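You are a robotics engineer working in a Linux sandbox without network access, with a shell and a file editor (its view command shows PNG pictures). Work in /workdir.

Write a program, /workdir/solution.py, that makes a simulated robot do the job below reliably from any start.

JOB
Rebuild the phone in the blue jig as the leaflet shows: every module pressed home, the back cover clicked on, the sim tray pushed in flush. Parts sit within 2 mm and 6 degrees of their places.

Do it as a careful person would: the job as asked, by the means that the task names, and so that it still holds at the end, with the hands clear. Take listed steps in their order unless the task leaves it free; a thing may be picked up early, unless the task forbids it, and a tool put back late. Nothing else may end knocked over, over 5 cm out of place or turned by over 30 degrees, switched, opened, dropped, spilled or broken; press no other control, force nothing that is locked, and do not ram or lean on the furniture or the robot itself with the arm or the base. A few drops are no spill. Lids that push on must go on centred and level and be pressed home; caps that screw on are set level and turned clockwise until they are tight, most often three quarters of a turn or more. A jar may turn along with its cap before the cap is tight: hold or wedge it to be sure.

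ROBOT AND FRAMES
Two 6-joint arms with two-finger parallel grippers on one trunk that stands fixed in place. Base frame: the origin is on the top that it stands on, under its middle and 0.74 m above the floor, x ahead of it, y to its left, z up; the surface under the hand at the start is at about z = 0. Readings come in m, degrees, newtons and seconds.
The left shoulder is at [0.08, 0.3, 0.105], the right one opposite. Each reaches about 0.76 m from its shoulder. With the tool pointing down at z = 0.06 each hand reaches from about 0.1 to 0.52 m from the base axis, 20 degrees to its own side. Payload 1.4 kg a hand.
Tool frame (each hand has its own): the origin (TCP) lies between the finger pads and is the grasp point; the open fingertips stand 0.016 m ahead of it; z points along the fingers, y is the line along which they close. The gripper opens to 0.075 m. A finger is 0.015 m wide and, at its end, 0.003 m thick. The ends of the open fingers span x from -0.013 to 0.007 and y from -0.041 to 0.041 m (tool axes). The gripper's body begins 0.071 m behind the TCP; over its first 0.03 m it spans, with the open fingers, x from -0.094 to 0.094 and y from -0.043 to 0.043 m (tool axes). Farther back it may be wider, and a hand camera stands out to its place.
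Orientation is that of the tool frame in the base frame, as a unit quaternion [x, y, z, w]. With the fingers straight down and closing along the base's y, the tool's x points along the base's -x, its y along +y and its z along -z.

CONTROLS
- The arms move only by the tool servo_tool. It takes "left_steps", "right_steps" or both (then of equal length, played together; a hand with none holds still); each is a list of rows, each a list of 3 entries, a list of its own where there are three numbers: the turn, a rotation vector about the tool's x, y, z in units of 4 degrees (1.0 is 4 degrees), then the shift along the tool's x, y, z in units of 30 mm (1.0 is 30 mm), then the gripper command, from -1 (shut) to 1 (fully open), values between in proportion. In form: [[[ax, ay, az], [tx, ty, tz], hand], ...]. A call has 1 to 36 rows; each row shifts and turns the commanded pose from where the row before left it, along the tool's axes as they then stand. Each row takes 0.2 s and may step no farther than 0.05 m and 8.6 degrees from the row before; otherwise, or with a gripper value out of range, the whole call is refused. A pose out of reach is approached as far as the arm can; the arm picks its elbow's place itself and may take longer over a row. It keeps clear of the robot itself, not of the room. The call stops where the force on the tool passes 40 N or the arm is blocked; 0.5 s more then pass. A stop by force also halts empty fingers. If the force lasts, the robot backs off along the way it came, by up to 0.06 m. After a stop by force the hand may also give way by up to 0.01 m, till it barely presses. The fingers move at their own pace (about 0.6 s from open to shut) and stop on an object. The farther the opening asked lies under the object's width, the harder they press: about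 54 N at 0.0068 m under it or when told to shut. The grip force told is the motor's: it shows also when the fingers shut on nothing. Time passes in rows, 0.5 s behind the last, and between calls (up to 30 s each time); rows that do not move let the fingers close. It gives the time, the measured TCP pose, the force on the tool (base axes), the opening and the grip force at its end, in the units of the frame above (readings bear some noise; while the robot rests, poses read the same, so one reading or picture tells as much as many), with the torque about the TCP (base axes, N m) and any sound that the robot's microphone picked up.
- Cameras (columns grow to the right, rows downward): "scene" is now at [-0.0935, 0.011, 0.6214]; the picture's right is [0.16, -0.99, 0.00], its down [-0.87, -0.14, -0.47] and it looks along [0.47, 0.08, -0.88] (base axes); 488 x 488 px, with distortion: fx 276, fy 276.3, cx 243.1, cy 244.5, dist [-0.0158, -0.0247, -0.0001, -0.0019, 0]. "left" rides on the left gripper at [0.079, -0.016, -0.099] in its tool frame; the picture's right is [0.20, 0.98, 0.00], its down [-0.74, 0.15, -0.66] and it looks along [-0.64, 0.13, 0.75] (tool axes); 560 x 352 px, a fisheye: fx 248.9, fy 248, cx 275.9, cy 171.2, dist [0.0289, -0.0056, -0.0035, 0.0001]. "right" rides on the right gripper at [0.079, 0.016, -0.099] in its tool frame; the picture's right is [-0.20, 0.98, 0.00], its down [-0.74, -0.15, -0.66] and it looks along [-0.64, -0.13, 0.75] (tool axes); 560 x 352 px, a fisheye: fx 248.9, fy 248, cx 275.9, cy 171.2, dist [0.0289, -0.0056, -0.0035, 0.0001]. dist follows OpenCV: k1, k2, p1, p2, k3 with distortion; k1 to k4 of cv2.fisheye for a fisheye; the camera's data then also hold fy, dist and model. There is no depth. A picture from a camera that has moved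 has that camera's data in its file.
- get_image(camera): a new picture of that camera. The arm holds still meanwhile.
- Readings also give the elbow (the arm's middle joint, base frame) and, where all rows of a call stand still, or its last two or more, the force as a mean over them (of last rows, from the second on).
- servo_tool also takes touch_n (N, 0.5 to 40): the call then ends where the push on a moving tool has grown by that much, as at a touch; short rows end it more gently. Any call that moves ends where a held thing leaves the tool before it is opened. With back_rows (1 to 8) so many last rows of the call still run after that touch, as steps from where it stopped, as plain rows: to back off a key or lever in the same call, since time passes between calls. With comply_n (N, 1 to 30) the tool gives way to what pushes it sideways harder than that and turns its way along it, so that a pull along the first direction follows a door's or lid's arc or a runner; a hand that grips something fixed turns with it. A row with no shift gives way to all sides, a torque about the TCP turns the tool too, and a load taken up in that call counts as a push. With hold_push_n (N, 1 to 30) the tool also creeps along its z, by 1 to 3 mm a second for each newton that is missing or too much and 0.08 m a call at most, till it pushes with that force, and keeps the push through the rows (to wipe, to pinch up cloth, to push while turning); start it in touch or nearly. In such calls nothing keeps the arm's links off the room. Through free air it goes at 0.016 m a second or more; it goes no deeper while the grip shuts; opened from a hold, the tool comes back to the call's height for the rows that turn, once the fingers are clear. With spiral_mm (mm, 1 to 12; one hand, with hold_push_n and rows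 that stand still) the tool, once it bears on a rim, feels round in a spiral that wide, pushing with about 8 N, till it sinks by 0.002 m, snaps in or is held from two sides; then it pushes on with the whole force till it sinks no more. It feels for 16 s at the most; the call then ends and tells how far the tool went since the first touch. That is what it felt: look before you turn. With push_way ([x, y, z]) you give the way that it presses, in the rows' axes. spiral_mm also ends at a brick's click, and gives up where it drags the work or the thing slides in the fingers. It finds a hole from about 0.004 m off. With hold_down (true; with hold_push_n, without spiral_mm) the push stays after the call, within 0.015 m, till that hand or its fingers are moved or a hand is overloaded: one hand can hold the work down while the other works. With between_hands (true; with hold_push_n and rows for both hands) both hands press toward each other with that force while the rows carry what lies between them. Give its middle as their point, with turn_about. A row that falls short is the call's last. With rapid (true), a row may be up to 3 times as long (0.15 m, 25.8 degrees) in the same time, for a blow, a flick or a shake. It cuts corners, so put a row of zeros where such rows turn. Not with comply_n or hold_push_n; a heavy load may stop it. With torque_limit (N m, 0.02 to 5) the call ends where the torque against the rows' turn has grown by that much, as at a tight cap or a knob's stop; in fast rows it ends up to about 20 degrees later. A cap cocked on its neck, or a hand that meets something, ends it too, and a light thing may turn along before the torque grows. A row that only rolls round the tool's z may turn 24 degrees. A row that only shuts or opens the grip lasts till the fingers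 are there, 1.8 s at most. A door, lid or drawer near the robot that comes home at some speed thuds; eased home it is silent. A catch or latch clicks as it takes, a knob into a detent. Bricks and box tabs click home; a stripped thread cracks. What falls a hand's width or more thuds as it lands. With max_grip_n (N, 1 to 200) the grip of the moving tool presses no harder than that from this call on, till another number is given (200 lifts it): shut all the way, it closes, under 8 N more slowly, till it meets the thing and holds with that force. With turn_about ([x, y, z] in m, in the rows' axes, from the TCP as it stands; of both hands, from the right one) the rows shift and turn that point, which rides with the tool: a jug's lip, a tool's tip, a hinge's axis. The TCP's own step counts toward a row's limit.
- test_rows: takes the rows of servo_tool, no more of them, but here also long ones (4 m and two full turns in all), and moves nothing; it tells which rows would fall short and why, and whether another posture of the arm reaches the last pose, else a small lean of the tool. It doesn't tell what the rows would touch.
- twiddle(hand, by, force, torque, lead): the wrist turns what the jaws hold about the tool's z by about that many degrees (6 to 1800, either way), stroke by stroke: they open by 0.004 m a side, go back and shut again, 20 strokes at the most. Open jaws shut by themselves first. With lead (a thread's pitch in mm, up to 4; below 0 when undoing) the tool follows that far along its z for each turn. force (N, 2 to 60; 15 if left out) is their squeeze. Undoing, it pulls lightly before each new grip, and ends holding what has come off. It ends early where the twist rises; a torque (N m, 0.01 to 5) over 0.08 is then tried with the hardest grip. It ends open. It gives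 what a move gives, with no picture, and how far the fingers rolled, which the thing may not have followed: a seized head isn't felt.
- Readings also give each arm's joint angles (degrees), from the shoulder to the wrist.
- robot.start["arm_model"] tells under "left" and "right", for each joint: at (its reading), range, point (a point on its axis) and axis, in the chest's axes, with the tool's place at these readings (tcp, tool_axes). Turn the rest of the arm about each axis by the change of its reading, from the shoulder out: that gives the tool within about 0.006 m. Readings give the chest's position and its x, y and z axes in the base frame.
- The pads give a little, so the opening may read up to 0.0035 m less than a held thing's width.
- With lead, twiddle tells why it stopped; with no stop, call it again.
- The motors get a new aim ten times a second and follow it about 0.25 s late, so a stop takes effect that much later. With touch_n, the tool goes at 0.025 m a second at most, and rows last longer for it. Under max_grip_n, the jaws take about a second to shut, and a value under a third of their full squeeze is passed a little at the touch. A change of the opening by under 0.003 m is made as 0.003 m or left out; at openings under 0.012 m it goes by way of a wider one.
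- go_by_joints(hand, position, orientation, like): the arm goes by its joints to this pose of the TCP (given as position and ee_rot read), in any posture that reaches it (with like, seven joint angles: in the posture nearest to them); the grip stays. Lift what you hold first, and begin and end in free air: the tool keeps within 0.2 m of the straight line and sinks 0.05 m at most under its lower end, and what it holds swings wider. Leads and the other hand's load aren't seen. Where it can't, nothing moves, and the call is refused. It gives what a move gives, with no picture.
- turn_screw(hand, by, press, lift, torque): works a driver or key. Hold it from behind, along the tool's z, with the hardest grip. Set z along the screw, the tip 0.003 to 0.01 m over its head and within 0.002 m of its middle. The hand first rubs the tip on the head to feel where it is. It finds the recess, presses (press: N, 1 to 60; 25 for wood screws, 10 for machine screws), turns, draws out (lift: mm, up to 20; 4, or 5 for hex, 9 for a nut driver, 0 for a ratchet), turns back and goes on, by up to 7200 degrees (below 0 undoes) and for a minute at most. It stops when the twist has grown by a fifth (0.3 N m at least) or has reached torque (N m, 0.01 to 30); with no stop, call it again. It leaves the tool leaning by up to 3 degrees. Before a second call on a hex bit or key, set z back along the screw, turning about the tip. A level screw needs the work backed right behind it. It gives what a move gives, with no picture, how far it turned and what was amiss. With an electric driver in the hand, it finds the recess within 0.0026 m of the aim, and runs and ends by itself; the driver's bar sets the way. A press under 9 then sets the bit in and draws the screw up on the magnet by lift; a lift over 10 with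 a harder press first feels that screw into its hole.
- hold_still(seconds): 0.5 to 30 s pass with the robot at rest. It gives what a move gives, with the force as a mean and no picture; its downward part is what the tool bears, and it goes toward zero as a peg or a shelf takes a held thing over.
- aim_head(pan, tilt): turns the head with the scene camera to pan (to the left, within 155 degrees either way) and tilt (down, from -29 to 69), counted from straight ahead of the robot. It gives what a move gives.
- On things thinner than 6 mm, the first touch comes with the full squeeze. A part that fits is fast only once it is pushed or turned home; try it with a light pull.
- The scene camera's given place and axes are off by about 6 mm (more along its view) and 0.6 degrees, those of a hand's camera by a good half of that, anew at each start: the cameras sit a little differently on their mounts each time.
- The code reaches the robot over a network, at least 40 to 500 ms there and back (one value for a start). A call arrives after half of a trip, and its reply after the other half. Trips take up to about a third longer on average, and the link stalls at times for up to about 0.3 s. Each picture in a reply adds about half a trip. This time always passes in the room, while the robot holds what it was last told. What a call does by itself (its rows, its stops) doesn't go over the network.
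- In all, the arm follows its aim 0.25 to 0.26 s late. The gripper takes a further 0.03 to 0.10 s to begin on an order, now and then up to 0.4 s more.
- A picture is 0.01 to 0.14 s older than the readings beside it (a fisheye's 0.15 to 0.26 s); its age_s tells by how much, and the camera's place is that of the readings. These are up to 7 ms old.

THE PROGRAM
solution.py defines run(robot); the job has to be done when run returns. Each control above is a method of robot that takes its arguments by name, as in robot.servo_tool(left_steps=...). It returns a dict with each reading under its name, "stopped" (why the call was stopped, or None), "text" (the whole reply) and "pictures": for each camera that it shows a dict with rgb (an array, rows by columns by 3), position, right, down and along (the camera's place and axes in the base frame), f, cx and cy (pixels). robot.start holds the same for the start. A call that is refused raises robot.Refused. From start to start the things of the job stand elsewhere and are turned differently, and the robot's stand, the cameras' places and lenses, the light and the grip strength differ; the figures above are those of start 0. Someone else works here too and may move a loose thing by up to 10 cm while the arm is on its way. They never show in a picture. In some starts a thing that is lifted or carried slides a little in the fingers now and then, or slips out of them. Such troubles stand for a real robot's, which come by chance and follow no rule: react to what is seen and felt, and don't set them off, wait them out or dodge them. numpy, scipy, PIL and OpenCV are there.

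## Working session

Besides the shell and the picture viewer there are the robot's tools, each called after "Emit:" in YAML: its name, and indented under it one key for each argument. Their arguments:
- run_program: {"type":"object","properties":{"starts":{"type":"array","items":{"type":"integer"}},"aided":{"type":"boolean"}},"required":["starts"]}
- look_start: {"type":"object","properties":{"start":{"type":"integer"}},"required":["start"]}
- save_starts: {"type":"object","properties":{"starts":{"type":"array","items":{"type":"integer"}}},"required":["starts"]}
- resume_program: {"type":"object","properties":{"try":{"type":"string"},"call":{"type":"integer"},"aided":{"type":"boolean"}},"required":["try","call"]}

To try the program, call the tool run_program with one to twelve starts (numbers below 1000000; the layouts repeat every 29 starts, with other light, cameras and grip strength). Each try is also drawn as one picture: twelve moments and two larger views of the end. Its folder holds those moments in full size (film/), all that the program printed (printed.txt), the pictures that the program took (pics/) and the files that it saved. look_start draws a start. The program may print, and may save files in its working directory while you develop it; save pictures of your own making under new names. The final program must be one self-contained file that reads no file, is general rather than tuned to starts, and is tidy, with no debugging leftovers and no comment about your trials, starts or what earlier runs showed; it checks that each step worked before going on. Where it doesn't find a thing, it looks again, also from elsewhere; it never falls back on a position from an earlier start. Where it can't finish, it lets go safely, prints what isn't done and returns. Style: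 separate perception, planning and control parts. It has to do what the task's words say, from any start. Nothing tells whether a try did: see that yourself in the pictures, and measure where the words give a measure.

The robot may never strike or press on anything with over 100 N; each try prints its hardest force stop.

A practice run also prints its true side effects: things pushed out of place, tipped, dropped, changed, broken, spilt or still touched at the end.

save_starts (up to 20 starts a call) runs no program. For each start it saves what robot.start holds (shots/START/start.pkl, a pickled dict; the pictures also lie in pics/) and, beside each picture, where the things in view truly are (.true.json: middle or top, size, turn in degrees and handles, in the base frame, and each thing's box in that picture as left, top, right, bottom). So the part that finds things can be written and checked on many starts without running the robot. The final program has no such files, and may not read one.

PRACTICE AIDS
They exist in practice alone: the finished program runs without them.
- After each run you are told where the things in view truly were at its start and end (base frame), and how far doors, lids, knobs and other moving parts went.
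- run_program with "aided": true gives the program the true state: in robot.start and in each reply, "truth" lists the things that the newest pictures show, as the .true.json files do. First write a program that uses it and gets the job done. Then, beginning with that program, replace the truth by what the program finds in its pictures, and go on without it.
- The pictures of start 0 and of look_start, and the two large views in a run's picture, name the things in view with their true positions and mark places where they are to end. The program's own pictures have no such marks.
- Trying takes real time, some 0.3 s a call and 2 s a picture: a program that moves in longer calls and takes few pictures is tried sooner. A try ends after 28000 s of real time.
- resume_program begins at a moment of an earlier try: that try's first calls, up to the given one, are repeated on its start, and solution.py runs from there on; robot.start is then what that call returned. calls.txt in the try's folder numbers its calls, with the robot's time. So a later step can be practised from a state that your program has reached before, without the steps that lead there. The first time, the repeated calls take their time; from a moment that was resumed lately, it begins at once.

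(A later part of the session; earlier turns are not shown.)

Emit:
run_program:
  starts: [20,21,22,23,24,25,26,27,28]
  aided: false

```text
start 20: the program ran to its end; ended at 838 s after 554 calls; force stops 0; side effects: none; picture: runs/054_start20/film.png
truly, at the start (base frame, m): earpiece middle [0.301, 0.188, 0.017], turned -116.0 degrees; vibration motor middle [0.42, -0.17, 0.017], turned -98.0 degrees; phone battery middle [0.364, -0.137, 0.017], turned -98.0 degrees; loaded sim tray middle [0.237, 0.19, 0.015], turned -116.0 degrees; main board middle [0.22, 0.263, 0.016], turned -116.0 degrees; shield plate middle [0.186, 0.215, 0.015], turned -116.0 degrees; radio shield middle [0.284, 0.154, 0.015], turned -116.0 degrees; large camera middle [0.279, 0.241, 0.018], turned -116.0 degrees; small camera middle [0.317, 0.223, 0.018], turned -116.0 degrees; port board middle [0.356, -0.202, 0.016], turned -98.0 degrees; loudspeaker middle [0.415, -0.21, 0.017], turned -98.0 degrees; link strip middle [0.467, -0.171, 0.017], turned -98.0 degrees; back cover middle [0.466, 0.056, 0.004], turned -91.0 degrees; thumb nut middle [0.418, 0.39, 0.015], turned 90.0 degrees; beeper middle [0.362, 0.394, 0.014], turned -90.0 degrees; coin battery middle [0.332, 0.394, 0.016], turned -90.0 degrees
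truly, at the end (base frame, m): earpiece middle [0.301, 0.075, 0.028], turned -90.0 degrees; vibration motor middle [0.324, -0.023, 0.028], turned -90.0 degrees; phone battery middle [0.312, 0.007, 0.028], turned -90.0 degrees; loaded sim tray middle [0.237, 0.19, 0.015], turned -116.0 degrees; main board middle [0.318, 0.049, 0.029], turned -90.0 degrees; shield plate middle [0.308, 0.049, 0.031], turned -90.0 degrees; radio shield middle [0.333, 0.057, 0.031], turned -90.0 degrees; large camera middle [0.336, 0.075, 0.028], turned -91.0 degrees; small camera middle [0.32, 0.075, 0.028], turned -90.0 degrees; port board middle [0.318, -0.037, 0.027], turned -90.0 degrees; loudspeaker middle [0.304, -0.024, 0.028], turned -90.0 degrees; link strip middle [0.34, 0.002, 0.03], turned -90.0 degrees; back cover middle [0.466, 0.056, 0.004], turned -91.0 degrees; phone leaflet middle [0.631, -0.013, 0.133], turned -91.0 degrees; open phone frame middle [0.318, 0.02, 0.026], turned -90.0 degrees; module rest middle [0.407, -0.167, 0.007], turned -98.0 degrees
Trouble with the back cover: something is in the left hand's way
Trouble with the back cover: the left hand cannot reach so far
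Trouble with the back cover: the left hand cannot reach so far
Trouble with the back cover: the left hand cannot reach so far
Trouble with the back cover: the left hand cannot reach so far
Trouble with the back cover: the left hand cannot reach so far
Trouble with the back cover: the left hand cannot reach so far
Trouble with the back cover: the left hand cannot reach so far
Trouble with the back cover: the left hand cannot reach so far
Trouble with the back cover: the left hand cannot reach so far
Stopped, because the back cover is still not in after 10 attempts.
Not built in: back cover, sim tray
Trouble in taking the hands away: the left hand cannot reach so far
Trouble in taking the hands away: the left hand cannot reach so far
Trouble in taking the hands away: the left hand cannot reach so far

start 21: the program ran to its end; ended at 980 s after 640 calls; force stops 0; side effects: none; picture: runs/054_start21/film.png
truly, at the start (base frame, m): earpiece middle [0.273, 0.195, 0.017], turned -92.0 degrees; vibration motor middle [0.299, -0.214, 0.017], turned -106.0 degrees; phone battery middle [0.249, -0.172, 0.017], turned -106.0 degrees; loaded sim tray middle [0.214, 0.171, 0.015], turned -92.0 degrees; main board middle [0.169, 0.23, 0.016], turned -92.0 degrees; shield plate middle [0.157, 0.173, 0.015], turned -92.0 degrees; radio shield middle [0.271, 0.157, 0.015], turned -92.0 degrees; large camera middle [0.232, 0.234, 0.018], turned -92.0 degrees; small camera middle [0.274, 0.233, 0.018], turned -92.0 degrees; port board middle [0.232, -0.236, 0.016], turned -106.0 degrees; loudspeaker middle [0.288, -0.253, 0.017], turned -106.0 degrees; link strip middle [0.345, -0.221, 0.017], turned -106.0 degrees; back cover middle [0.169, 0.039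, 0.004], turned 112.0 degrees; thumb nut middle [0.418, 0.39, 0.015], turned 90.0 degrees; beeper middle [0.362, 0.394, 0.014], turned -90.0 degrees; coin battery middle [0.332, 0.394, 0.016], turned -90.0 degrees
truly, at the end (base frame, m): loaded sim tray middle [0.303, 0.049, 0.025], turned -90.0 degrees; back cover middle [0.318, 0.02, 0.031], turned -90.0 degrees; socket clamp middle [0.272, 0.408, 0.016], turned -90.0 degrees; coin battery middle [0.332, 0.394, 0.016], turned -90.0 degrees; chip rest middle [0.308, 0.44, 0.01], turned -90.0 degrees; beeper middle [0.362, 0.394, 0.014], turned -90.0 degrees; board rest middle [0.213, 0.199, 0.008], turned -92.0 degrees; processor middle [0.266, 0.48, 0.017], turned -90.0 degrees; flash drive middle [0.324, 0.458, 0.016], turned -90.0 degrees; module rest middle [0.287, -0.208, 0.007], turned -106.0 degrees; hard disk middle [0.36, 0.47, 0.056], turned 0.0 degrees; thumb nut middle [0.418, 0.39, 0.015], turned 90.0 degrees; thumb nut middle [0.478, 0.39, 0.015], turned 90.0 degrees; open phone frame middle [0.318, 0.02, 0.026], turned -90.0 degrees; computer test frame middle [0.333, 0.68, 0.025], turned -90.0 degrees; heat sink middle [0.488, 0.62, 0.006], turned -90.0 degrees

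start 22: the program ran to its end; ended at 975 s after 734 calls; force stops 0; side effects: none; picture: runs/054_start22/film.png
truly, at the start (base frame, m): earpiece middle [0.402, 0.221, 0.017], turned -112.0 degrees; vibration motor middle [0.337, -0.2, 0.017], turned -84.0 degrees; phone battery middle [0.275, -0.181, 0.017], turned -84.0 degrees; loaded sim tray middle [0.339, 0.218, 0.015], turned -112.0 degrees; main board middle [0.316, 0.29, 0.016], turned -112.0 degrees; shield plate middle [0.286, 0.239, 0.015], turned -112.0 degrees; radio shield middle [0.388, 0.186, 0.015], turned -112.0 degrees; large camera middle [0.377, 0.272, 0.018], turned -112.0 degrees; small camera middle [0.416, 0.256, 0.018], turned -112.0 degrees; port board middle [0.283, -0.247, 0.016], turned -84.0 degrees; loudspeaker middle [0.341, -0.24, 0.017], turned -84.0 degrees; link strip middle [0.382, -0.189, 0.017], turned -84.0 degrees; back cover middle [0.435, 0.016, 0.004], turned 130.0 degrees; board rest middle [0.347, 0.245, 0.008], turned -112.0 degrees; thumb nut middle [0.418, 0.39, 0.015], turned 90.0 degrees; beeper middle [0.362, 0.394, 0.014], turned -90.0 degrees
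truly, at the end (base frame, m): loaded sim tray middle [0.303, 0.049, 0.025], turned -90.0 degrees; back cover middle [0.318, 0.02, 0.031], turned -90.0 degrees; socket clamp middle [0.272, 0.408, 0.016], turned -90.0 degrees; coin battery middle [0.332, 0.394, 0.016], turned -90.0 degrees; chip rest middle [0.308, 0.44, 0.01], turned -90.0 degrees; beeper middle [0.362, 0.394, 0.014], turned -90.0 degrees; board rest middle [0.347, 0.245, 0.008], turned -112.0 degrees; processor middle [0.266, 0.48, 0.017], turned -90.0 degrees; flash drive middle [0.324, 0.458, 0.016], turned -90.0 degrees; hard disk middle [0.36, 0.47, 0.056], turned 0.0 degrees; module rest middle [0.323, -0.2, 0.007], turned -84.0 degrees; thumb nut middle [0.418, 0.39, 0.015], turned 90.0 degrees; thumb nut middle [0.478, 0.39, 0.015], turned 90.0 degrees; open phone frame middle [0.318, 0.02, 0.026], turned -90.0 degrees; computer test frame middle [0.333, 0.68, 0.025], turned -90.0 degrees; heat sink middle [0.488, 0.62, 0.006], turned -90.0 degrees
Trouble with the small camera: the left hand did not get through: stopped in row 9 (left hand): the held thing left the tool; the commanded pose is now the measured one

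start 23: the program ran to its end; ended at 1017 s after 648 calls; force stops 0; side effects: none; picture: runs/054_start23/film.png
truly, at the start (base frame, m): earpiece middle [0.359, 0.221, 0.017], turned -96.0 degrees; vibration motor middle [0.381, -0.219, 0.017], turned -124.0 degrees; phone battery middle [0.346, -0.164, 0.017], turned -124.0 degrees; loaded sim tray middle [0.298, 0.201, 0.015], turned -96.0 degrees; main board middle [0.257, 0.263, 0.016], turned -96.0 degrees; shield plate middle [0.242, 0.207, 0.015], turned -96.0 degrees; radio shield middle [0.355, 0.183, 0.015], turned -96.0 degrees; large camera middle [0.321, 0.263, 0.018], turned -96.0 degrees; small camera middle [0.362, 0.259, 0.018], turned -96.0 degrees; port board middle [0.309, -0.219, 0.016], turned -124.0 degrees; loudspeaker middle [0.358, -0.252, 0.017], turned -124.0 degrees; link strip middle [0.422, -0.24, 0.017], turned -124.0 degrees; back cover middle [0.457, 0.098, 0.004], turned 104.0 degrees; thumb nut middle [0.418, 0.39, 0.015], turned 90.0 degrees; beeper middle [0.362, 0.394, 0.014], turned -90.0 degrees; module rest middle [0.37, -0.209, 0.007], turned -124.0 degrees
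truly, at the end (base frame, m): loaded sim tray middle [0.303, 0.049, 0.025], turned -90.0 degrees; back cover middle [0.318, 0.02, 0.031], turned -90.0 degrees; socket clamp middle [0.272, 0.408, 0.016], turned -90.0 degrees; coin battery middle [0.332, 0.394, 0.016], turned -90.0 degrees; board rest middle [0.299, 0.229, 0.008], turned -96.0 degrees; chip rest middle [0.308, 0.44, 0.01], turned -90.0 degrees; beeper middle [0.362, 0.394, 0.014], turned -90.0 degrees; processor middle [0.266, 0.48, 0.017], turned -90.0 degrees; flash drive middle [0.324, 0.458, 0.016], turned -90.0 degrees; hard disk middle [0.36, 0.47, 0.056], turned 0.0 degrees; thumb nut middle [0.418, 0.39, 0.015], turned 90.0 degrees; module rest middle [0.37, -0.209, 0.007], turned -124.0 degrees; thumb nut middle [0.478, 0.39, 0.015], turned 90.0 degrees; open phone frame middle [0.318, 0.02, 0.026], turned -90.0 degrees; computer test frame middle [0.333, 0.68, 0.025], turned -90.0 degrees; heat sink middle [0.488, 0.62, 0.006], turned -90.0 degrees

start 24: the program ran to its end; ended at 747 s after 597 calls; force stops 0; side effects: none; picture: runs/054_start24/film.png
truly, at the start (base frame, m): vibration motor middle [0.303, -0.313, 0.017], turned -93.0 degrees; phone battery middle [0.245, -0.283, 0.017], turned -93.0 degrees; loaded sim tray middle [0.205, 0.068, 0.015], turned -114.0 degrees; main board middle [0.185, 0.14, 0.016], turned -114.0 degrees; shield plate middle [0.153, 0.091, 0.015], turned -114.0 degrees; radio shield middle [0.253, 0.033, 0.015], turned -114.0 degrees; large camera middle [0.245, 0.12, 0.018], turned -114.0 degrees; small camera middle [0.284, 0.103, 0.018], turned -114.0 degrees; port board middle [0.242, -0.349, 0.016], turned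 -93.0 degrees; loudspeaker middle [0.301, -0.353, 0.017], turned -93.0 degrees; link strip middle [0.35, -0.309, 0.017], turned -93.0 degrees; back cover middle [0.416, -0.017, 0.004], turned -101.0 degrees; thumb nut middle [0.418, 0.29, 0.015], turned 90.0 degrees; hard disk middle [0.36, 0.37, 0.056], turned 0.0 degrees; beeper middle [0.362, 0.294, 0.014], turned -90.0 degrees; coin battery middle [0.332, 0.294, 0.016], turned -90.0 degrees
truly, at the end (base frame, m): loaded sim tray middle [0.303, -0.051, 0.025], turned -90.0 degrees; back cover middle [0.318, -0.08, 0.031], turned -90.0 degrees; socket clamp middle [0.272, 0.308, 0.016], turned -90.0 degrees; processor middle [0.266, 0.38, 0.017], turned -90.0 degrees; hard disk middle [0.36, 0.37, 0.056], turned 0.0 degrees; module rest middle [0.29, -0.31, 0.007], turned -93.0 degrees; chip rest middle [0.308, 0.34, 0.01], turned -90.0 degrees; flash drive middle [0.324, 0.358, 0.016], turned -90.0 degrees; coin battery middle [0.332, 0.294, 0.016], turned -90.0 degrees; beeper middle [0.362, 0.294, 0.014], turned -90.0 degrees; thumb nut middle [0.418, 0.29, 0.015], turned 90.0 degrees; thumb nut middle [0.478, 0.29, 0.015], turned 90.0 degrees; board rest middle [0.214, 0.094, 0.008], turned -114.0 degrees; open phone frame middle [0.318, -0.08, 0.026], turned -90.0 degrees; computer test frame middle [0.333, 0.58, 0.025], turned -90.0 degrees; heat sink middle [0.488, 0.52, 0.006], turned -90.0 degrees

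start 25: the program ran to its end; ended at 782 s after 602 calls; force stops 0; side effects: none; picture: runs/054_start25/film.png
truly, at the start (base frame, m): earpiece middle [0.394, 0.256, 0.017], turned -59.0 degrees; vibration motor middle [0.264, -0.202, 0.017], turned -76.0 degrees; phone battery middle [0.2, -0.191, 0.017], turned -76.0 degrees; loaded sim tray middle [0.357, 0.203, 0.015], turned -59.0 degrees; main board middle [0.287, 0.229, 0.016], turned -59.0 degrees; shield plate middle [0.309, 0.174, 0.015], turned -59.0 degrees; radio shield middle [0.413, 0.223, 0.015], turned -59.0 degrees; large camera middle [0.338, 0.266, 0.018], turned -59.0 degrees; small camera middle [0.374, 0.288, 0.018], turned -59.0 degrees; port board middle [0.216, -0.255, 0.016], turned -76.0 degrees; loudspeaker middle [0.274, -0.241, 0.017], turned -76.0 degrees; link strip middle [0.308, -0.185, 0.017], turned -76.0 degrees; back cover middle [0.414, -0.004, 0.004], turned -94.0 degrees; thumb nut middle [0.418, 0.39, 0.015], turned 90.0 degrees; board rest middle [0.341, 0.226, 0.008], turned -59.0 degrees; beeper middle [0.362, 0.394, 0.014], turned -90.0 degrees
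truly, at the end (base frame, m): loaded sim tray middle [0.303, 0.048, 0.025], turned -90.0 degrees; back cover middle [0.318, 0.02, 0.031], turned -90.0 degrees; socket clamp middle [0.272, 0.408, 0.016], turned -90.0 degrees; coin battery middle [0.332, 0.394, 0.016], turned -90.0 degrees; beeper middle [0.362, 0.394, 0.014], turned -90.0 degrees; chip rest middle [0.308, 0.44, 0.01], turned -90.0 degrees; hard disk middle [0.36, 0.47, 0.056], turned 0.0 degrees; module rest middle [0.25, -0.203, 0.007], turned -76.0 degrees; flash drive middle [0.324, 0.458, 0.016], turned -90.0 degrees; processor middle [0.266, 0.48, 0.017], turned -90.0 degrees; board rest middle [0.341, 0.226, 0.008], turned -59.0 degrees; thumb nut middle [0.418, 0.39, 0.015], turned 90.0 degrees; thumb nut middle [0.478, 0.39, 0.015], turned 90.0 degrees; open phone frame middle [0.318, 0.02, 0.026], turned -90.0 degrees; computer test frame middle [0.333, 0.68, 0.025], turned -90.0 degrees; heat sink middle [0.488, 0.62, 0.006], turned -90.0 degrees

start 26: the program ran to its end; ended at 978 s after 733 calls; force stops 0; side effects: none; picture: runs/054_start26/film.png
truly, at the start (base frame, m): earpiece middle [0.287, 0.336, 0.017], turned -57.0 degrees; vibration motor middle [0.348, -0.113, 0.017], turned -105.0 degrees; phone battery middle [0.297, -0.072, 0.017], turned -105.0 degrees; loaded sim tray middle [0.253, 0.283, 0.015], turned -57.0 degrees; main board middle [0.182, 0.306, 0.016], turned -57.0 degrees; shield plate middle [0.205, 0.252, 0.015], turned -57.0 degrees; radio shield middle [0.308, 0.304, 0.015], turned -57.0 degrees; large camera middle [0.232, 0.345, 0.018], turned -57.0 degrees; small camera middle [0.267, 0.368, 0.018], turned -57.0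 degrees; port board middle [0.281, -0.136, 0.016], turned -105.0 degrees; loudspeaker middle [0.338, -0.151, 0.017], turned -105.0 degrees; link strip middle [0.394, -0.119, 0.017], turned -105.0 degrees; back cover middle [0.441, 0.206, 0.004], turned -86.0 degrees; board rest middle [0.236, 0.305, 0.008], turned -57.0 degrees; open phone frame middle [0.318, 0.12, 0.026], turned -90.0 degrees; thumb nut middle [0.418, 0.49, 0.015], turned 90.0 degrees
truly, at the end (base frame, m): loaded sim tray middle [0.303, 0.149, 0.025], turned -90.0 degrees; back cover middle [0.318, 0.12, 0.031], turned -90.0 degrees; board rest middle [0.236, 0.305, 0.008], turned -57.0 degrees; socket clamp middle [0.272, 0.508, 0.016], turned -90.0 degrees; coin battery middle [0.332, 0.494, 0.016], turned -90.0 degrees; beeper middle [0.362, 0.494, 0.014], turned -90.0 degrees; open phone frame middle [0.318, 0.12, 0.026], turned -90.0 degrees; chip rest middle [0.308, 0.54, 0.01], turned -90.0 degrees; thumb nut middle [0.418, 0.49, 0.015], turned 90.0 degrees; flash drive middle [0.324, 0.558, 0.016], turned -90.0 degrees; module rest middle [0.335, -0.107, 0.007], turned -105.0 degrees; hard disk middle [0.36, 0.57, 0.056], turned 0.0 degrees; processor middle [0.266, 0.58, 0.017], turned -90.0 degrees; thumb nut middle [0.478, 0.49, 0.015], turned 90.0 degrees; yellow cloth middle [0.274, -0.621, 0.003], its own corners [[0.094, -0.467, 0.003], [0.12, -0.788, 0.003], [0.443, -0.769, 0.003], [0.417, -0.447, 0.003]], 100% lying open; phone leaflet middle [0.594, 0.194, 0.133], turned -92.0 degrees

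start 27: the program ran to its end; ended at 844 s after 604 calls; force stops 0; side effects: none; picture: runs/054_start27/film.png
truly, at the start (base frame, m): earpiece middle [0.292, 0.24, 0.017], turned -93.0 degrees; vibration motor middle [0.283, -0.154, 0.017], turned -77.0 degrees; phone battery middle [0.219, -0.142, 0.017], turned -77.0 degrees; loaded sim tray middle [0.233, 0.217, 0.015], turned -93.0 degrees; main board middle [0.189, 0.278, 0.016], turned -93.0 degrees; shield plate middle [0.176, 0.221, 0.015], turned -93.0 degrees; radio shield middle [0.29, 0.202, 0.015], turned -93.0 degrees; large camera middle [0.252, 0.28, 0.018], turned -93.0 degrees; small camera middle [0.294, 0.278, 0.018], turned -93.0 degrees; port board middle [0.234, -0.206, 0.016], turned -77.0 degrees; loudspeaker middle [0.292, -0.193, 0.017], turned -77.0 degrees; link strip middle [0.326, -0.138, 0.017], turned -77.0 degrees; back cover middle [0.141, 0.095, 0.004], turned -154.0 degrees; thumb nut middle [0.428, 0.39, 0.015], turned 90.0 degrees; thumb nut middle [0.368, 0.39, 0.015], turned 90.0 degrees; beeper middle [0.312, 0.394, 0.014], turned -90.0 degrees
truly, at the end (base frame, m): loaded sim tray middle [0.253, 0.049, 0.025], turned -90.0 degrees; back cover middle [0.268, 0.02, 0.031], turned 90.0 degrees; coin battery middle [0.282, 0.394, 0.016], turned -90.0 degrees; socket clamp middle [0.222, 0.408, 0.016], turned -90.0 degrees; beeper middle [0.312, 0.394, 0.014], turned -90.0 degrees; board rest middle [0.232, 0.245, 0.008], turned -93.0 degrees; hard disk middle [0.31, 0.47, 0.056], turned 0.0 degrees; chip rest middle [0.258, 0.44, 0.01], turned -90.0 degrees; thumb nut middle [0.368, 0.39, 0.015], turned 90.0 degrees; flash drive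 middle [0.274, 0.458, 0.016], turned -90.0 degrees; processor middle [0.216, 0.48, 0.017], turned -90.0 degrees; thumb nut middle [0.428, 0.39, 0.015], turned 90.0 degrees; module rest middle [0.269, -0.155, 0.007], turned -77.0 degrees; phone leaflet middle [0.51, 0.141, 0.133], turned -97.0 degrees; open phone frame middle [0.268, 0.02, 0.026], turned -90.0 degrees; heat sink middle [0.438, 0.62, 0.006], turned -90.0 degrees

start 28: the program ran to its end; ended at 775 s after 640 calls; force stops 0; side effects: none; picture: runs/054_start28/film.png
truly, at the start (base frame, m): earpiece middle [0.29, 0.133, 0.017], turned -106.0 degrees; vibration motor middle [0.301, -0.204, 0.017], turned -60.0 degrees; phone battery middle [0.236, -0.212, 0.017], turned -60.0 degrees; loaded sim tray middle [0.227, 0.124, 0.015], turned -106.0 degrees; main board middle [0.198, 0.193, 0.016], turned -106.0 degrees; shield plate middle [0.172, 0.14, 0.015], turned -106.0 degrees; radio shield middle [0.279, 0.096, 0.015], turned -106.0 degrees; large camera middle [0.26, 0.181, 0.018], turned -106.0 degrees; small camera middle [0.301, 0.169, 0.018], turned -106.0 degrees; port board middle [0.27, -0.268, 0.016], turned -60.0 degrees; loudspeaker middle [0.321, -0.239, 0.017], turned -60.0 degrees; link strip middle [0.338, -0.176, 0.017], turned -60.0 degrees; back cover middle [0.394, -0.02, 0.004], turned -95.0 degrees; thumb nut middle [0.368, 0.34, 0.015], turned 90.0 degrees; thumb nut middle [0.428, 0.34, 0.015], turned 90.0 degrees; beeper middle [0.312, 0.344, 0.014], turned -90.0 degrees
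truly, at the end (base frame, m): loaded sim tray middle [0.253, -0.001, 0.025], turned -89.0 degrees; back cover middle [0.268, -0.03, 0.031], turned -90.0 degrees; socket clamp middle [0.222, 0.358, 0.016], turned -90.0 degrees; coin battery middle [0.282, 0.344, 0.016], turned -90.0 degrees; hard disk middle [0.31, 0.42, 0.056], turned 0.0 degrees; beeper middle [0.312, 0.344, 0.014], turned -90.0 degrees; chip rest middle [0.258, 0.39, 0.01], turned -90.0 degrees; flash drive middle [0.274, 0.408, 0.016], turned -90.0 degrees; processor middle [0.216, 0.43, 0.017], turned -90.0 degrees; thumb nut middle [0.368, 0.34, 0.015], turned 90.0 degrees; module rest middle [0.288, -0.21, 0.007], turned -60.0 degrees; thumb nut middle [0.428, 0.34, 0.015], turned 90.0 degrees; board rest middle [0.233, 0.151, 0.008], turned -106.0 degrees; open phone frame middle [0.268, -0.03, 0.026], turned -90.0 degrees; computer test frame middle [0.283, 0.63, 0.025], turned -90.0 degrees; heat sink middle [0.438, 0.57, 0.006], turned -90.0 degrees
```

View /workdir/runs/054_start27/film.png

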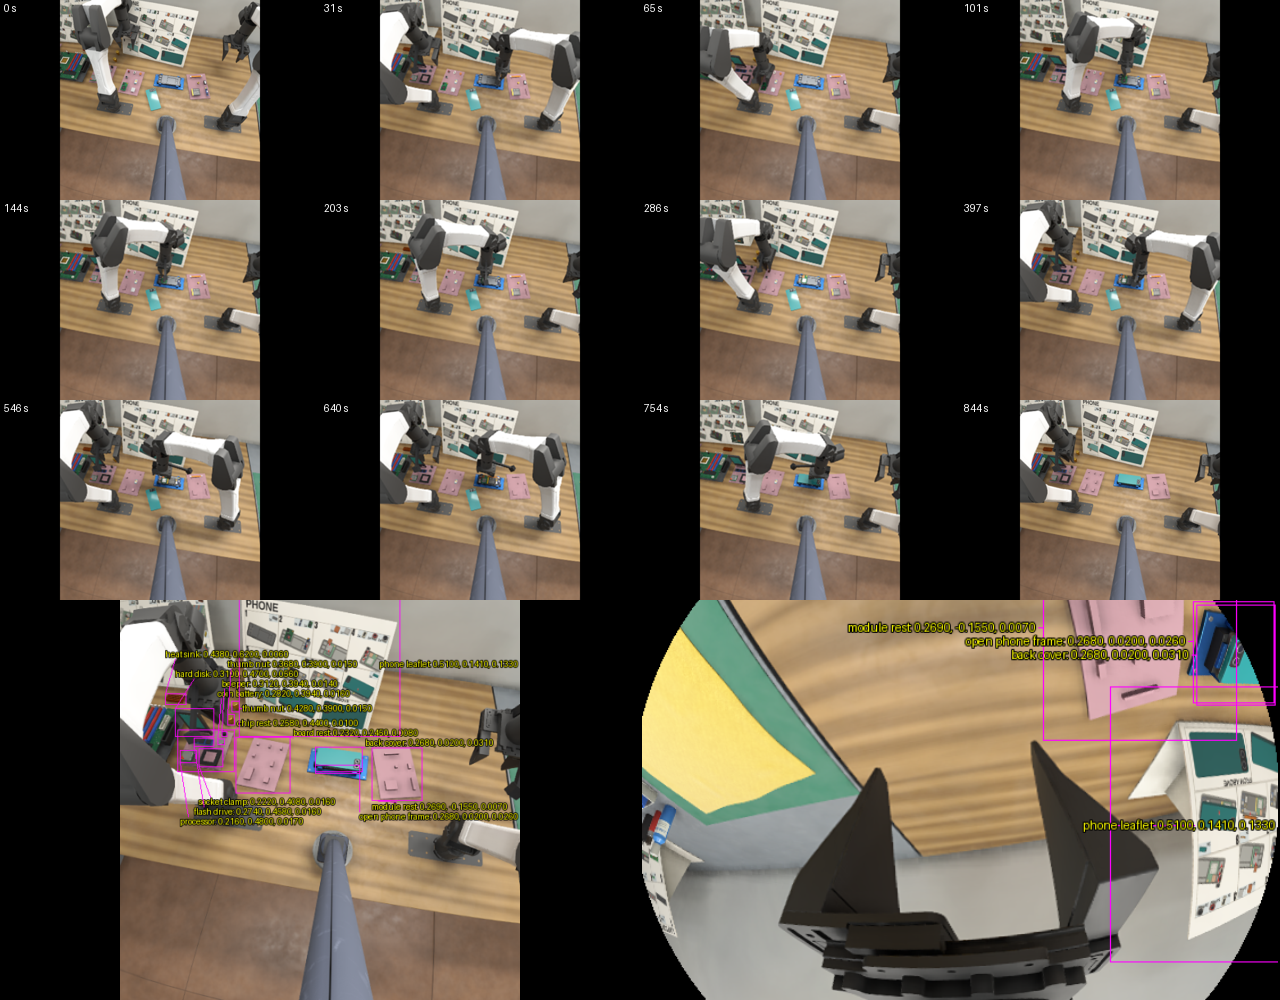

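View /workdir/runs/054_start20/film.png

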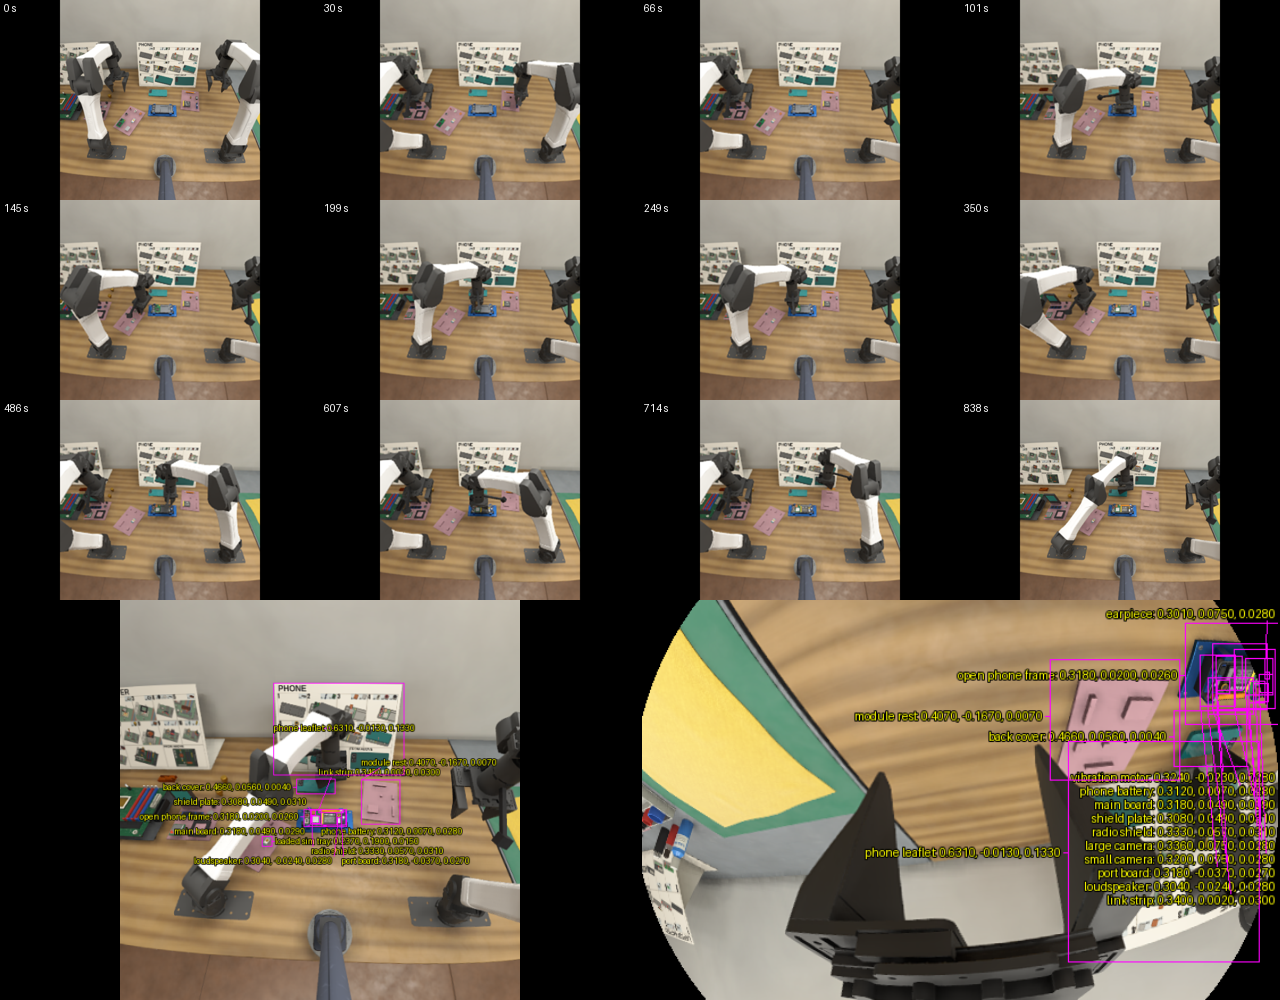

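```bash
cd /workdir; ls runs/054_start27 runs/054_start27/film; ls runs/054_start27/pics | grep png | tail -22 | tr '\n' ' '; tail -30 runs/054_start20/calls.txt | cut -c1-200;  ls runs/054_start20/pics | grep png | tail -12 | tr '\n' ' '
```

```text
runs/054_start27:
calls.txt
film
film.png
pics
printed.txt
solution.py

runs/054_start27/film:
00_0s.png
01_31s.png
02_65s.png
03_101s.png
04_144s.png
05_203s.png
06_286s.png
07_397s.png
08_546s.png
09_640s.png
10_754s.png
11_844s.png
556_right.png 560_left.png 563_left.png 566_left.png 570_left.png 572_left.png 574_left.png 579_left.png 584_left.png 586_left.png 589_left.png 592_left.png 596_left.png 608_left.png 610_left.png 612_left.png 617_left.png 626_left.png 637_left.png 645_right.png 657_right.png 658_right.png 525 773.5 s get_image
526 774.6 s test_rows
527 780.9 s servo_tool
528 781.2 s get_image
529 782.4 s test_rows
530 786.0 s servo_tool
531 786.3 s get_image
532 791.6 s servo_tool
533 791.9 s test_rows
534 796.9 s servo_tool
535 797.3 s get_image
536 798.4 s test_rows
537 802.0 s servo_tool
538 802.3 s get_image
539 803.6 s test_rows
540 807.2 s servo_tool
541 807.5 s get_image
542 813.4 s servo_tool
543 813.7 s test_rows
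544 818.3 s servo_tool
545 818.6 s get_image
546 824.3 s servo_tool
547 824.6 s test_rows
548 829.4 s servo_tool
549 829.8 s get_image
550 832.0 s servo_tool
551 832.4 s get_image
552 834.9 s servo_tool
553 836.5 s servo_tool
554 837.7 s servo_tool
561_right.png 571_left.png 574_left.png 578_right.png 581_right.png 584_right.png 589_left.png 592_left.png 595_left.png 599_right.png 603_left.png 605_left.png 
```

```bash
cd /workdir && ls runs/054_start27/pics | grep scene; python - <<'E'
import cv2, numpy as np, glob
d='runs/054_start27/pics/'
sc=sorted(glob.glob(d+'*scene.png'))
s=cv2.imread(sc[1] if len(sc)>1 else sc[0]); print(sc, s.shape)
c=cv2.resize(s[150:350,130:330],(704,704),interpolation=cv2.INTER_CUBIC)
ims=[cv2.imread(d+n+'.png') for n in ('560_left','563_left','566_left','572_left')]
g=np.vstack([np.hstack(ims[:2]),np.hstack(ims[2:])])
cv2.imwrite('/tmp/a.png',np.hstack([c,g]))
d='runs/054_start20/pics/'
ims=[cv2.imread(d+n+'.png') for n in ('603_left','605_left')]
cv2.imwrite('/tmp/b.png',np.hstack(ims))
E
```

```text
000_scene.json
000_scene.png
004_scene.json
004_scene.png
['runs/054_start27/pics/000_scene.png', 'runs/054_start27/pics/004_scene.png'] (488, 488, 3)
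```

View /tmp/a.png

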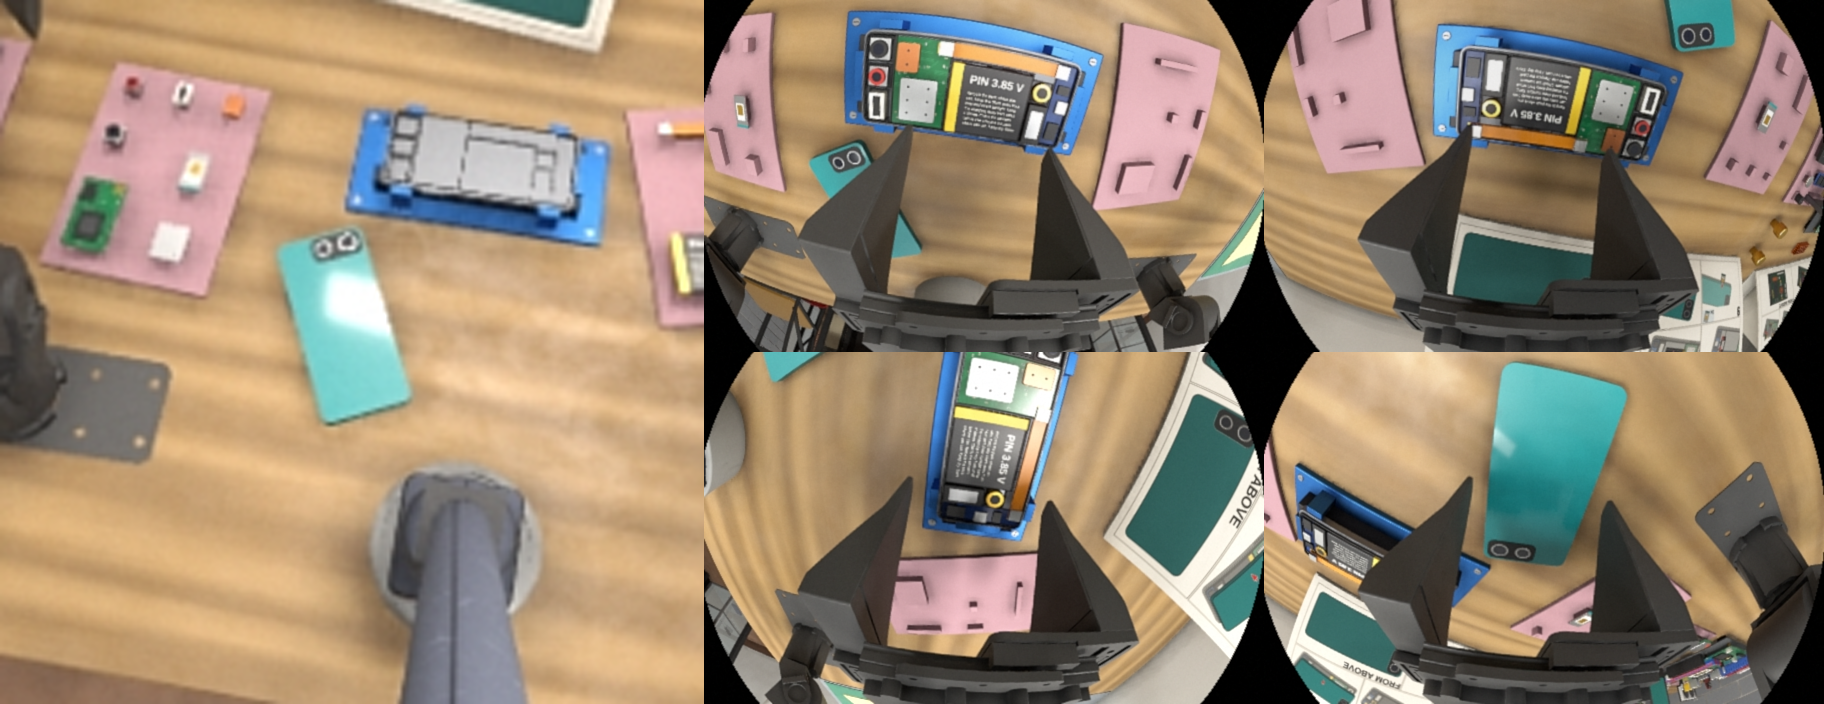

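View /tmp/b.png

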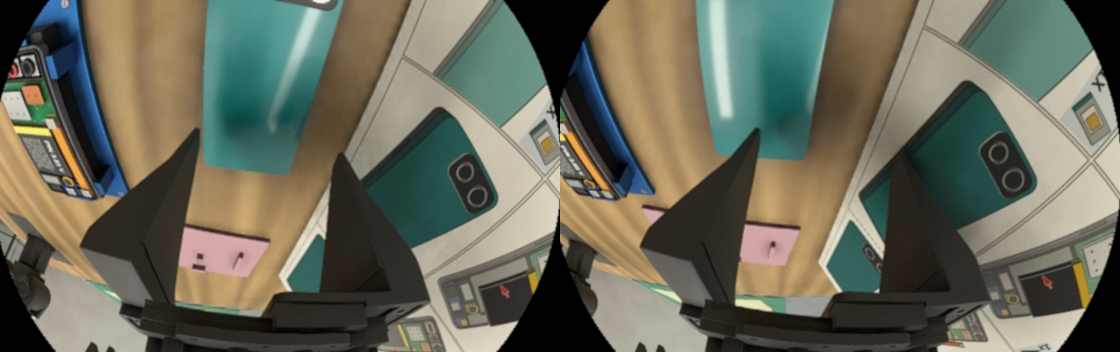

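```bash
cd /workdir && sed -n 130,370p src/c_vision.py
```

```text
                    normals, face, depth = -solid.normals[~front], exits[:, hit].argmax(0), leave
                keys = [(index, solid.floor if solid.floor and normal[2] > 0.99 else solid.colour, normal @ sky > 0.42,
                         *np.round(normal * 1.2).astype(int).tolist()) for normal in normals]
                present[hit] = depth[hit]
                self.patch[area][hit] = np.array([patches.setdefault(key, len(patches)) for key in keys])[face]
        self.keys = list(patches)
        self.owner = np.array([key[0] for key in patches])
        self.colours = np.array([np.multiply(COLOURS[key[1]], 1.0 if key[2] else 0.6) for key in patches])

    def coarse(self, fine_map):
        return cv2.resize(fine_map.astype(np.float32), self.shape[::-1], interpolation=cv2.INTER_AREA)

    def paint(self, colours=None):
        return self.coarse((self.colours if colours is None else colours).astype(np.float32)[self.patch])

    def share(self, indices):
        """How much of each pixel shows one of these bodies."""
        return self.coarse(np.isin(self.owner, indices)[self.patch])

    def cover(self):
        """Sparse matrix: how much of each pixel shows each patch."""
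        height, width = self.shape
        n = self.fine
        patches = self.patch.reshape(height, n, width, n).transpose(0, 2, 1, 3).ravel()
        matrix = sparse.csr_matrix((np.full(patches.size, 1 / n ** 2), patches,
                                    np.arange(0, patches.size + 1, n * n)), (height * width, len(self.owner)))
        matrix.sum_duplicates()
        return matrix

    def foremost(self, reach):
        """Nearness and body of the nearest surface within reach of each pixel."""
        nearness = self.nearness[::self.fine, ::self.fine]
        owner = self.owner[self.patch[::self.fine, ::self.fine]]
        code = np.floor(nearness * 1e7) * 32 + owner + 1
        code = cv2.dilate(code, np.ones((2 * reach + 1,) * 2, np.uint8))
        return code // 32 / 1e7, (code % 32).astype(int) - 1


def soften(image, sigma):
    return cv2.GaussianBlur(image, (0, 0), sigma, borderType=cv2.BORDER_REPLICATE)


def grow(mask, reach):
    return cv2.dilate(mask.astype(np.uint8), np.ones((2 * reach + 1,) * 2, np.uint8)) > 0


def image_flow(lens, body, points):
    """Pixels that points of a body move per mm of its shift and degree of its turn."""
    pivot = body.pose @ pose(body.pivot)
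    axes, lever = pivot[:3, :3].T, points - pivot[:3, 3]
    motions = [np.broadcast_to(axis, points.shape) for axis in axes]
    motions += [np.radians(np.cross(axis, lever)) for axis in axes]
    here = lens.project(points)
    return np.stack([(lens.project(points + 0.01 * motion) - here) / 0.01 for motion in motions], -1)


def visible_area(lens, drawing, bodies, window, reach):
    hidden = drawing.share([i for i, body in enumerate(bodies) if body.mask]) > 0
    return lens.usable[window] & ~grow(hidden, reach)


def texture(image, scale, reach=3.0):
    """Local contrasts of brightness and hue, at a reduced size."""
    logarithm = np.log(image + 20)
    grey = logarithm.mean(-1, keepdims=True)
    mixed = (0.6 * grey + 1.6 * (logarithm - grey)).astype(np.float32)
    if scale > 1:
        height, width = mixed.shape[0] // scale, mixed.shape[1] // scale
        mixed = cv2.resize(mixed[:height * scale, :width * scale], (width, height), interpolation=cv2.INTER_AREA)
    return soften(mixed, 0.6) - soften(mixed, reach)


def align_body(lens, image, bodies, body, reach, scale):
    """Rough alignment from up to `reach` pixels off: small tiles of the drawing are
    matched all around their places, and the pose that suits most of them is taken."""
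    half, radius = 5, int(np.ceil(reach / scale))
    window = window_of(lens, [body], (half + 2) * scale)
    window = tuple(slice(part.start // scale * scale, part.stop // scale * scale) for part in window)
    if min(part.stop - part.start for part in window) < (2 * half + 2) * scale:
        return
    drawing = Drawing(lens, [other for other in bodies if not other.mask], window)
    index = [other is body for other in bodies if not other.mask].index(True)
    drawn = texture(drawing.paint(), scale)
    border = radius + half
    seen = cv2.copyMakeBorder(texture(image, scale), *[border] * 4, cv2.BORDER_CONSTANT)
    nearness, owner = (layer[scale // 2::scale, scale // 2::scale] for layer in drawing.foremost(2 * scale))
    clear = visible_area(lens, Drawing(lens, bodies, window), bodies, window, 3 * scale)
    strength = np.linalg.norm(np.stack(np.gradient(drawn, axis=(0, 1)), -1), axis=(2, 3))
    strength *= (owner == index) & clear[scale // 2::scale, scale // 2::scale]
    spots = np.argwhere(strength[half:-half, half:-half] > 0.04) + half
    if len(spots) < 12:
        return
    spots = spots[np.random.default_rng(0).permutation(len(spots))[:160]]
    origin = np.array([window[0].start, window[1].start]) // scale
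    scores = []
    for row, column in spots:
        tile = drawn[row - half:row + half + 1, column - half:column + half + 1]
        top, left = origin + (row, column)
        area = seen[top:top + 2 * border + 1, left:left + 2 * border + 1]
        power = cv2.boxFilter((area ** 2).sum(-1), -1, tile.shape[:2], normalize=False)[half:-half, half:-half]
        own = (tile ** 2).sum()
        scores.append(cv2.matchTemplate(area, tile, cv2.TM_CCORR) / np.sqrt(own * (power + 0.15 * own)))
    scores = np.array(scores).reshape(len(spots), -1)
    liking = np.exp(9 * (scores - 0.5)) + 0.3
    shifts = np.stack(np.mgrid[-radius:radius + 1, -radius:radius + 1][::-1], -1).reshape(-1, 2).astype(float)
    pixels = (spots + origin)[:, ::-1] * scale + (scale - 1) / 2
    flow = image_flow(lens, body, lens.rays(pixels) / nearness[tuple(spots.T)][:, None]) / scale
    stiffness = np.diag(1 / np.square(body.freedom))
    gain = np.linalg.solve(np.einsum("pia,pib->ab", flow, flow) / len(spots) + 0.02 * stiffness, flow.mean(0).T)
    votes = soften(np.log(liking).mean(0).reshape(2 * radius + 1, -1), 1.2).ravel()
    penalty = 0.01 * np.einsum("si,ai,ab,bj,sj->s", shifts, gain, stiffness, gain, shifts)
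    step = gain @ shifts[np.argmax(votes - penalty)]
    for width in (4, 3, 3, 2, 2, 2, 1.4, 1.4, 1.4, 1, 1, 1, 1):
        apart = shifts - (flow @ step)[:, None]
        belief = liking * np.exp(-(apart ** 2).sum(-1) / (2 * width ** 2))
        belief /= belief.sum(1, keepdims=True) + 1e-9
        mean = np.einsum("ps,psi->pi", belief, apart)
        scatter = (apart * belief[..., None]).transpose(0, 2, 1) @ apart - mean[:, :, None] * mean[:, None]
        values, vectors = np.linalg.eigh(np.eye(2) - scatter / width ** 2)
        firmness = vectors * values.clip(0.25, 1)[:, None] @ vectors.transpose(0, 2, 1)
        trust = 0.2 / width ** 2
        information = trust * np.einsum("pia,pij,pjb->ab", flow, firmness, flow) + stiffness
        step = step + np.linalg.solve(information, trust * np.einsum("pia,pi->a", flow, mean) - stiffness @ step)
    body.pose = body.pose @ pose(body.pivot) @ pose(step[:3], step[3:]) @ inverse(pose(body.pivot))


class Comparison:
    """A drawing set against the picture. The patches' colours, a slowly changing
    light and the sharpness are fitted first, so that only the geometry is left to differ."""

    BLUR = 0.7
    LIGHT_REACH = 5.0
    COLOUR_TRUST = 0.6

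    def __init__(self, lens, image, bodies, window):
        self.drawing = drawing = Drawing(lens, bodies, window)
        self.seen = image[window]
        prior = soften(drawing.paint(), self.BLUR)
        seams = (cv2.morphologyEx(drawing.patch.astype(np.float32), cv2.MORPH_GRADIENT, np.ones((3, 3), np.uint8)) > 0)
        self.valid = visible_area(lens, drawing, bodies, window, 3) & grow(drawing.coarse(seams) > 0, 2)
        model = self._fit_colours(prior)
        self.slope = np.stack(np.gradient(model, axis=(1, 0)), -1)
        crispness = model - soften(model, 0.9)
        amount = ((self.seen - model) * crispness)[self.valid].sum() / ((crispness[self.valid] ** 2).sum() + 1)
        self.model = model + np.clip(amount, -1.0, 1.0) * crispness
        self.error = self.seen - self.model
        contrast = cv2.dilate(np.linalg.norm(self.slope, axis=(2, 3)), np.ones((3, 3), np.uint8))
        self.weight = self.valid / (50 + (0.2 * contrast) ** 2 + soften((self.error ** 2).sum(-1), 0.8))

    def _fit_colours(self, prior):
        drawing, used = self.drawing, self.valid.ravel()
        gain = (self.seen[self.valid].sum(0) + 1) / (prior[self.valid].sum(0) + 1)
        expected = drawing.colours * gain
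        taps = cv2.getGaussianKernel(5, self.BLUR).ravel()
        height, width = drawing.shape
        down, across = (sparse.diags(taps, np.arange(-2, 3), (size, size)) for size in drawing.shape)
        cover = (sparse.kron(down, sparse.eye(width), "csr")[used] @
                 (sparse.kron(sparse.eye(height), across, "csr") @ drawing.cover()))
        cover = sparse.diags(1 / np.asarray(cover.sum(1)).ravel()) @ cover
        normal = (cover.T @ cover).toarray() + self.COLOUR_TRUST * np.eye(len(expected))
        weight = self.valid[..., None].astype(np.float32)
        brightness = soften(self.seen * weight, self.LIGHT_REACH) + 0.5
        self.light = np.ones_like(prior)
        for _ in range(3):
            target = (self.seen / self.light)[self.valid]
            self.colours = np.linalg.solve(normal, cover.T @ target + self.COLOUR_TRUST * expected).clip(1)
            model = soften(drawing.paint(self.colours), self.BLUR)
            self.light = brightness / (soften(model * weight, self.LIGHT_REACH) + 0.5)
        return model * self.light


def fit_bodies(lens, image, bodies, rounds):
    """Fine alignment: move the free bodies until their drawing agrees with the picture."""
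    free = [(i, body, body.pose.copy()) for i, body in enumerate(bodies) if body.freedom is not None]
    for _ in range(rounds):
        window = window_of(lens, [body for _, body, _ in free], 5)
        if min(part.stop - part.start for part in window) < 8:
            return
        state = Comparison(lens, image, bodies, window)
        nearness, owner = state.drawing.foremost(3)
        seen_slope = np.stack(np.gradient(state.seen, axis=(1, 0)), -1)
        largest = 0.0
        for index, body, start in free:
            mine = (owner == index) & state.valid
            flow = image_flow(lens, body, lens.pixel_rays[window][mine] / nearness[mine, None])
            change = -(state.slope[mine] @ flow)
            weighted = change * state.weight[mine, None, None] / 4
            information = np.einsum("pca,pcb->ab", weighted, change)
            pull = np.einsum("pca,pc->a", weighted, state.error[mine])
            stiffness = 1 / np.square(body.freedom)
            pivot = body.pose @ pose(body.pivot)
            offset = twist_of(inverse(start @ pose(body.pivot)) @ pivot)
            covariance = np.linalg.inv(information + np.diag(stiffness))
            step = covariance @ (1.3 * pull - stiffness * offset)
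            body.pose = pivot @ pose(step[:3], step[3:]) @ inverse(pose(body.pivot))
            body.covariance = covariance
            body.pixels = int(mine.sum())
            body.match = float((seen_slope[mine] * state.slope[mine]).sum() /
                               (np.linalg.norm(seen_slope[mine]) * np.linalg.norm(state.slope[mine]) + 1e-9))
            largest = max(largest, np.sqrt(np.square(flow @ step).sum() / max(body.pixels, 1)))
        if largest < 0.04:
            return


def weigh_evidence(lens, image, bodies, body):
    """How much better the picture agrees with the models' own colours with this body than without."""
    window = window_of(lens, [body], 8)
    if min(part.stop - part.start for part in window) < 8:
        return 0.0
    drawings = [Drawing(lens, group, window) for group in (bodies, [other for other in bodies if other is not body])]
    area = grow(drawings[0].share([[other is body for other in bodies].index(True)]) > 0.5, 2)
    area &= visible_area(lens, drawings[0], bodies, window, 1)
    if area.sum() < 40:
        return 0.0
    seen, *drawn = (texture(picture, 1, 4.0)[area].ravel()
                    for picture in [image[window]] + [soften(drawing.paint(), 0.7) for drawing in drawings])
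    present, absent = (seen @ one / (np.linalg.norm(seen) * np.linalg.norm(one) + 1e-9) for one in drawn)
    return float(present - max(absent, 0))


def weigh_markings(lens, image, bodies):
    """Whether the markings inside the last body's outline show in the picture: above zero
    if they do, below if they do not, and zero if the model has none on this side."""
    window = window_of(lens, bodies[-1:], 3)
    drawing = Drawing(lens, bodies, window)
    inside = ~grow(drawing.share([len(bodies) - 1]) < 0.9, 2) & visible_area(lens, drawing, bodies, window, 2)
    inside = np.float32(inside)[..., None]
    seen, drawn = ((layer - soften(layer * inside, 2.5) / (soften(inside, 2.5)[..., None] + 1e-6)) * inside
                   for layer in (np.log(soften(picture, 0.6) + 20) for picture in (image[window], drawing.paint())))
    strength = (drawn ** 2).sum()
    agreement = (seen * drawn).sum() / (np.sqrt((seen ** 2).sum() * strength) + 1e-9)
    return (agreement - 0.3) * strength / (strength + 0.1)


def measure(lens, image, bodies, subject):
    """Fit one body among others to a picture. Returns whether it is there."""
    if max(subject.freedom[:2]) > 2:
        align_body(lens, image, bodies, subject, 7, 1)
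    fit_bodies(lens, image, bodies, 6)
    subject.evidence = weigh_evidence(lens, image, bodies, subject)
    return subject.match > 0.45 and subject.evidence > 0.1
```

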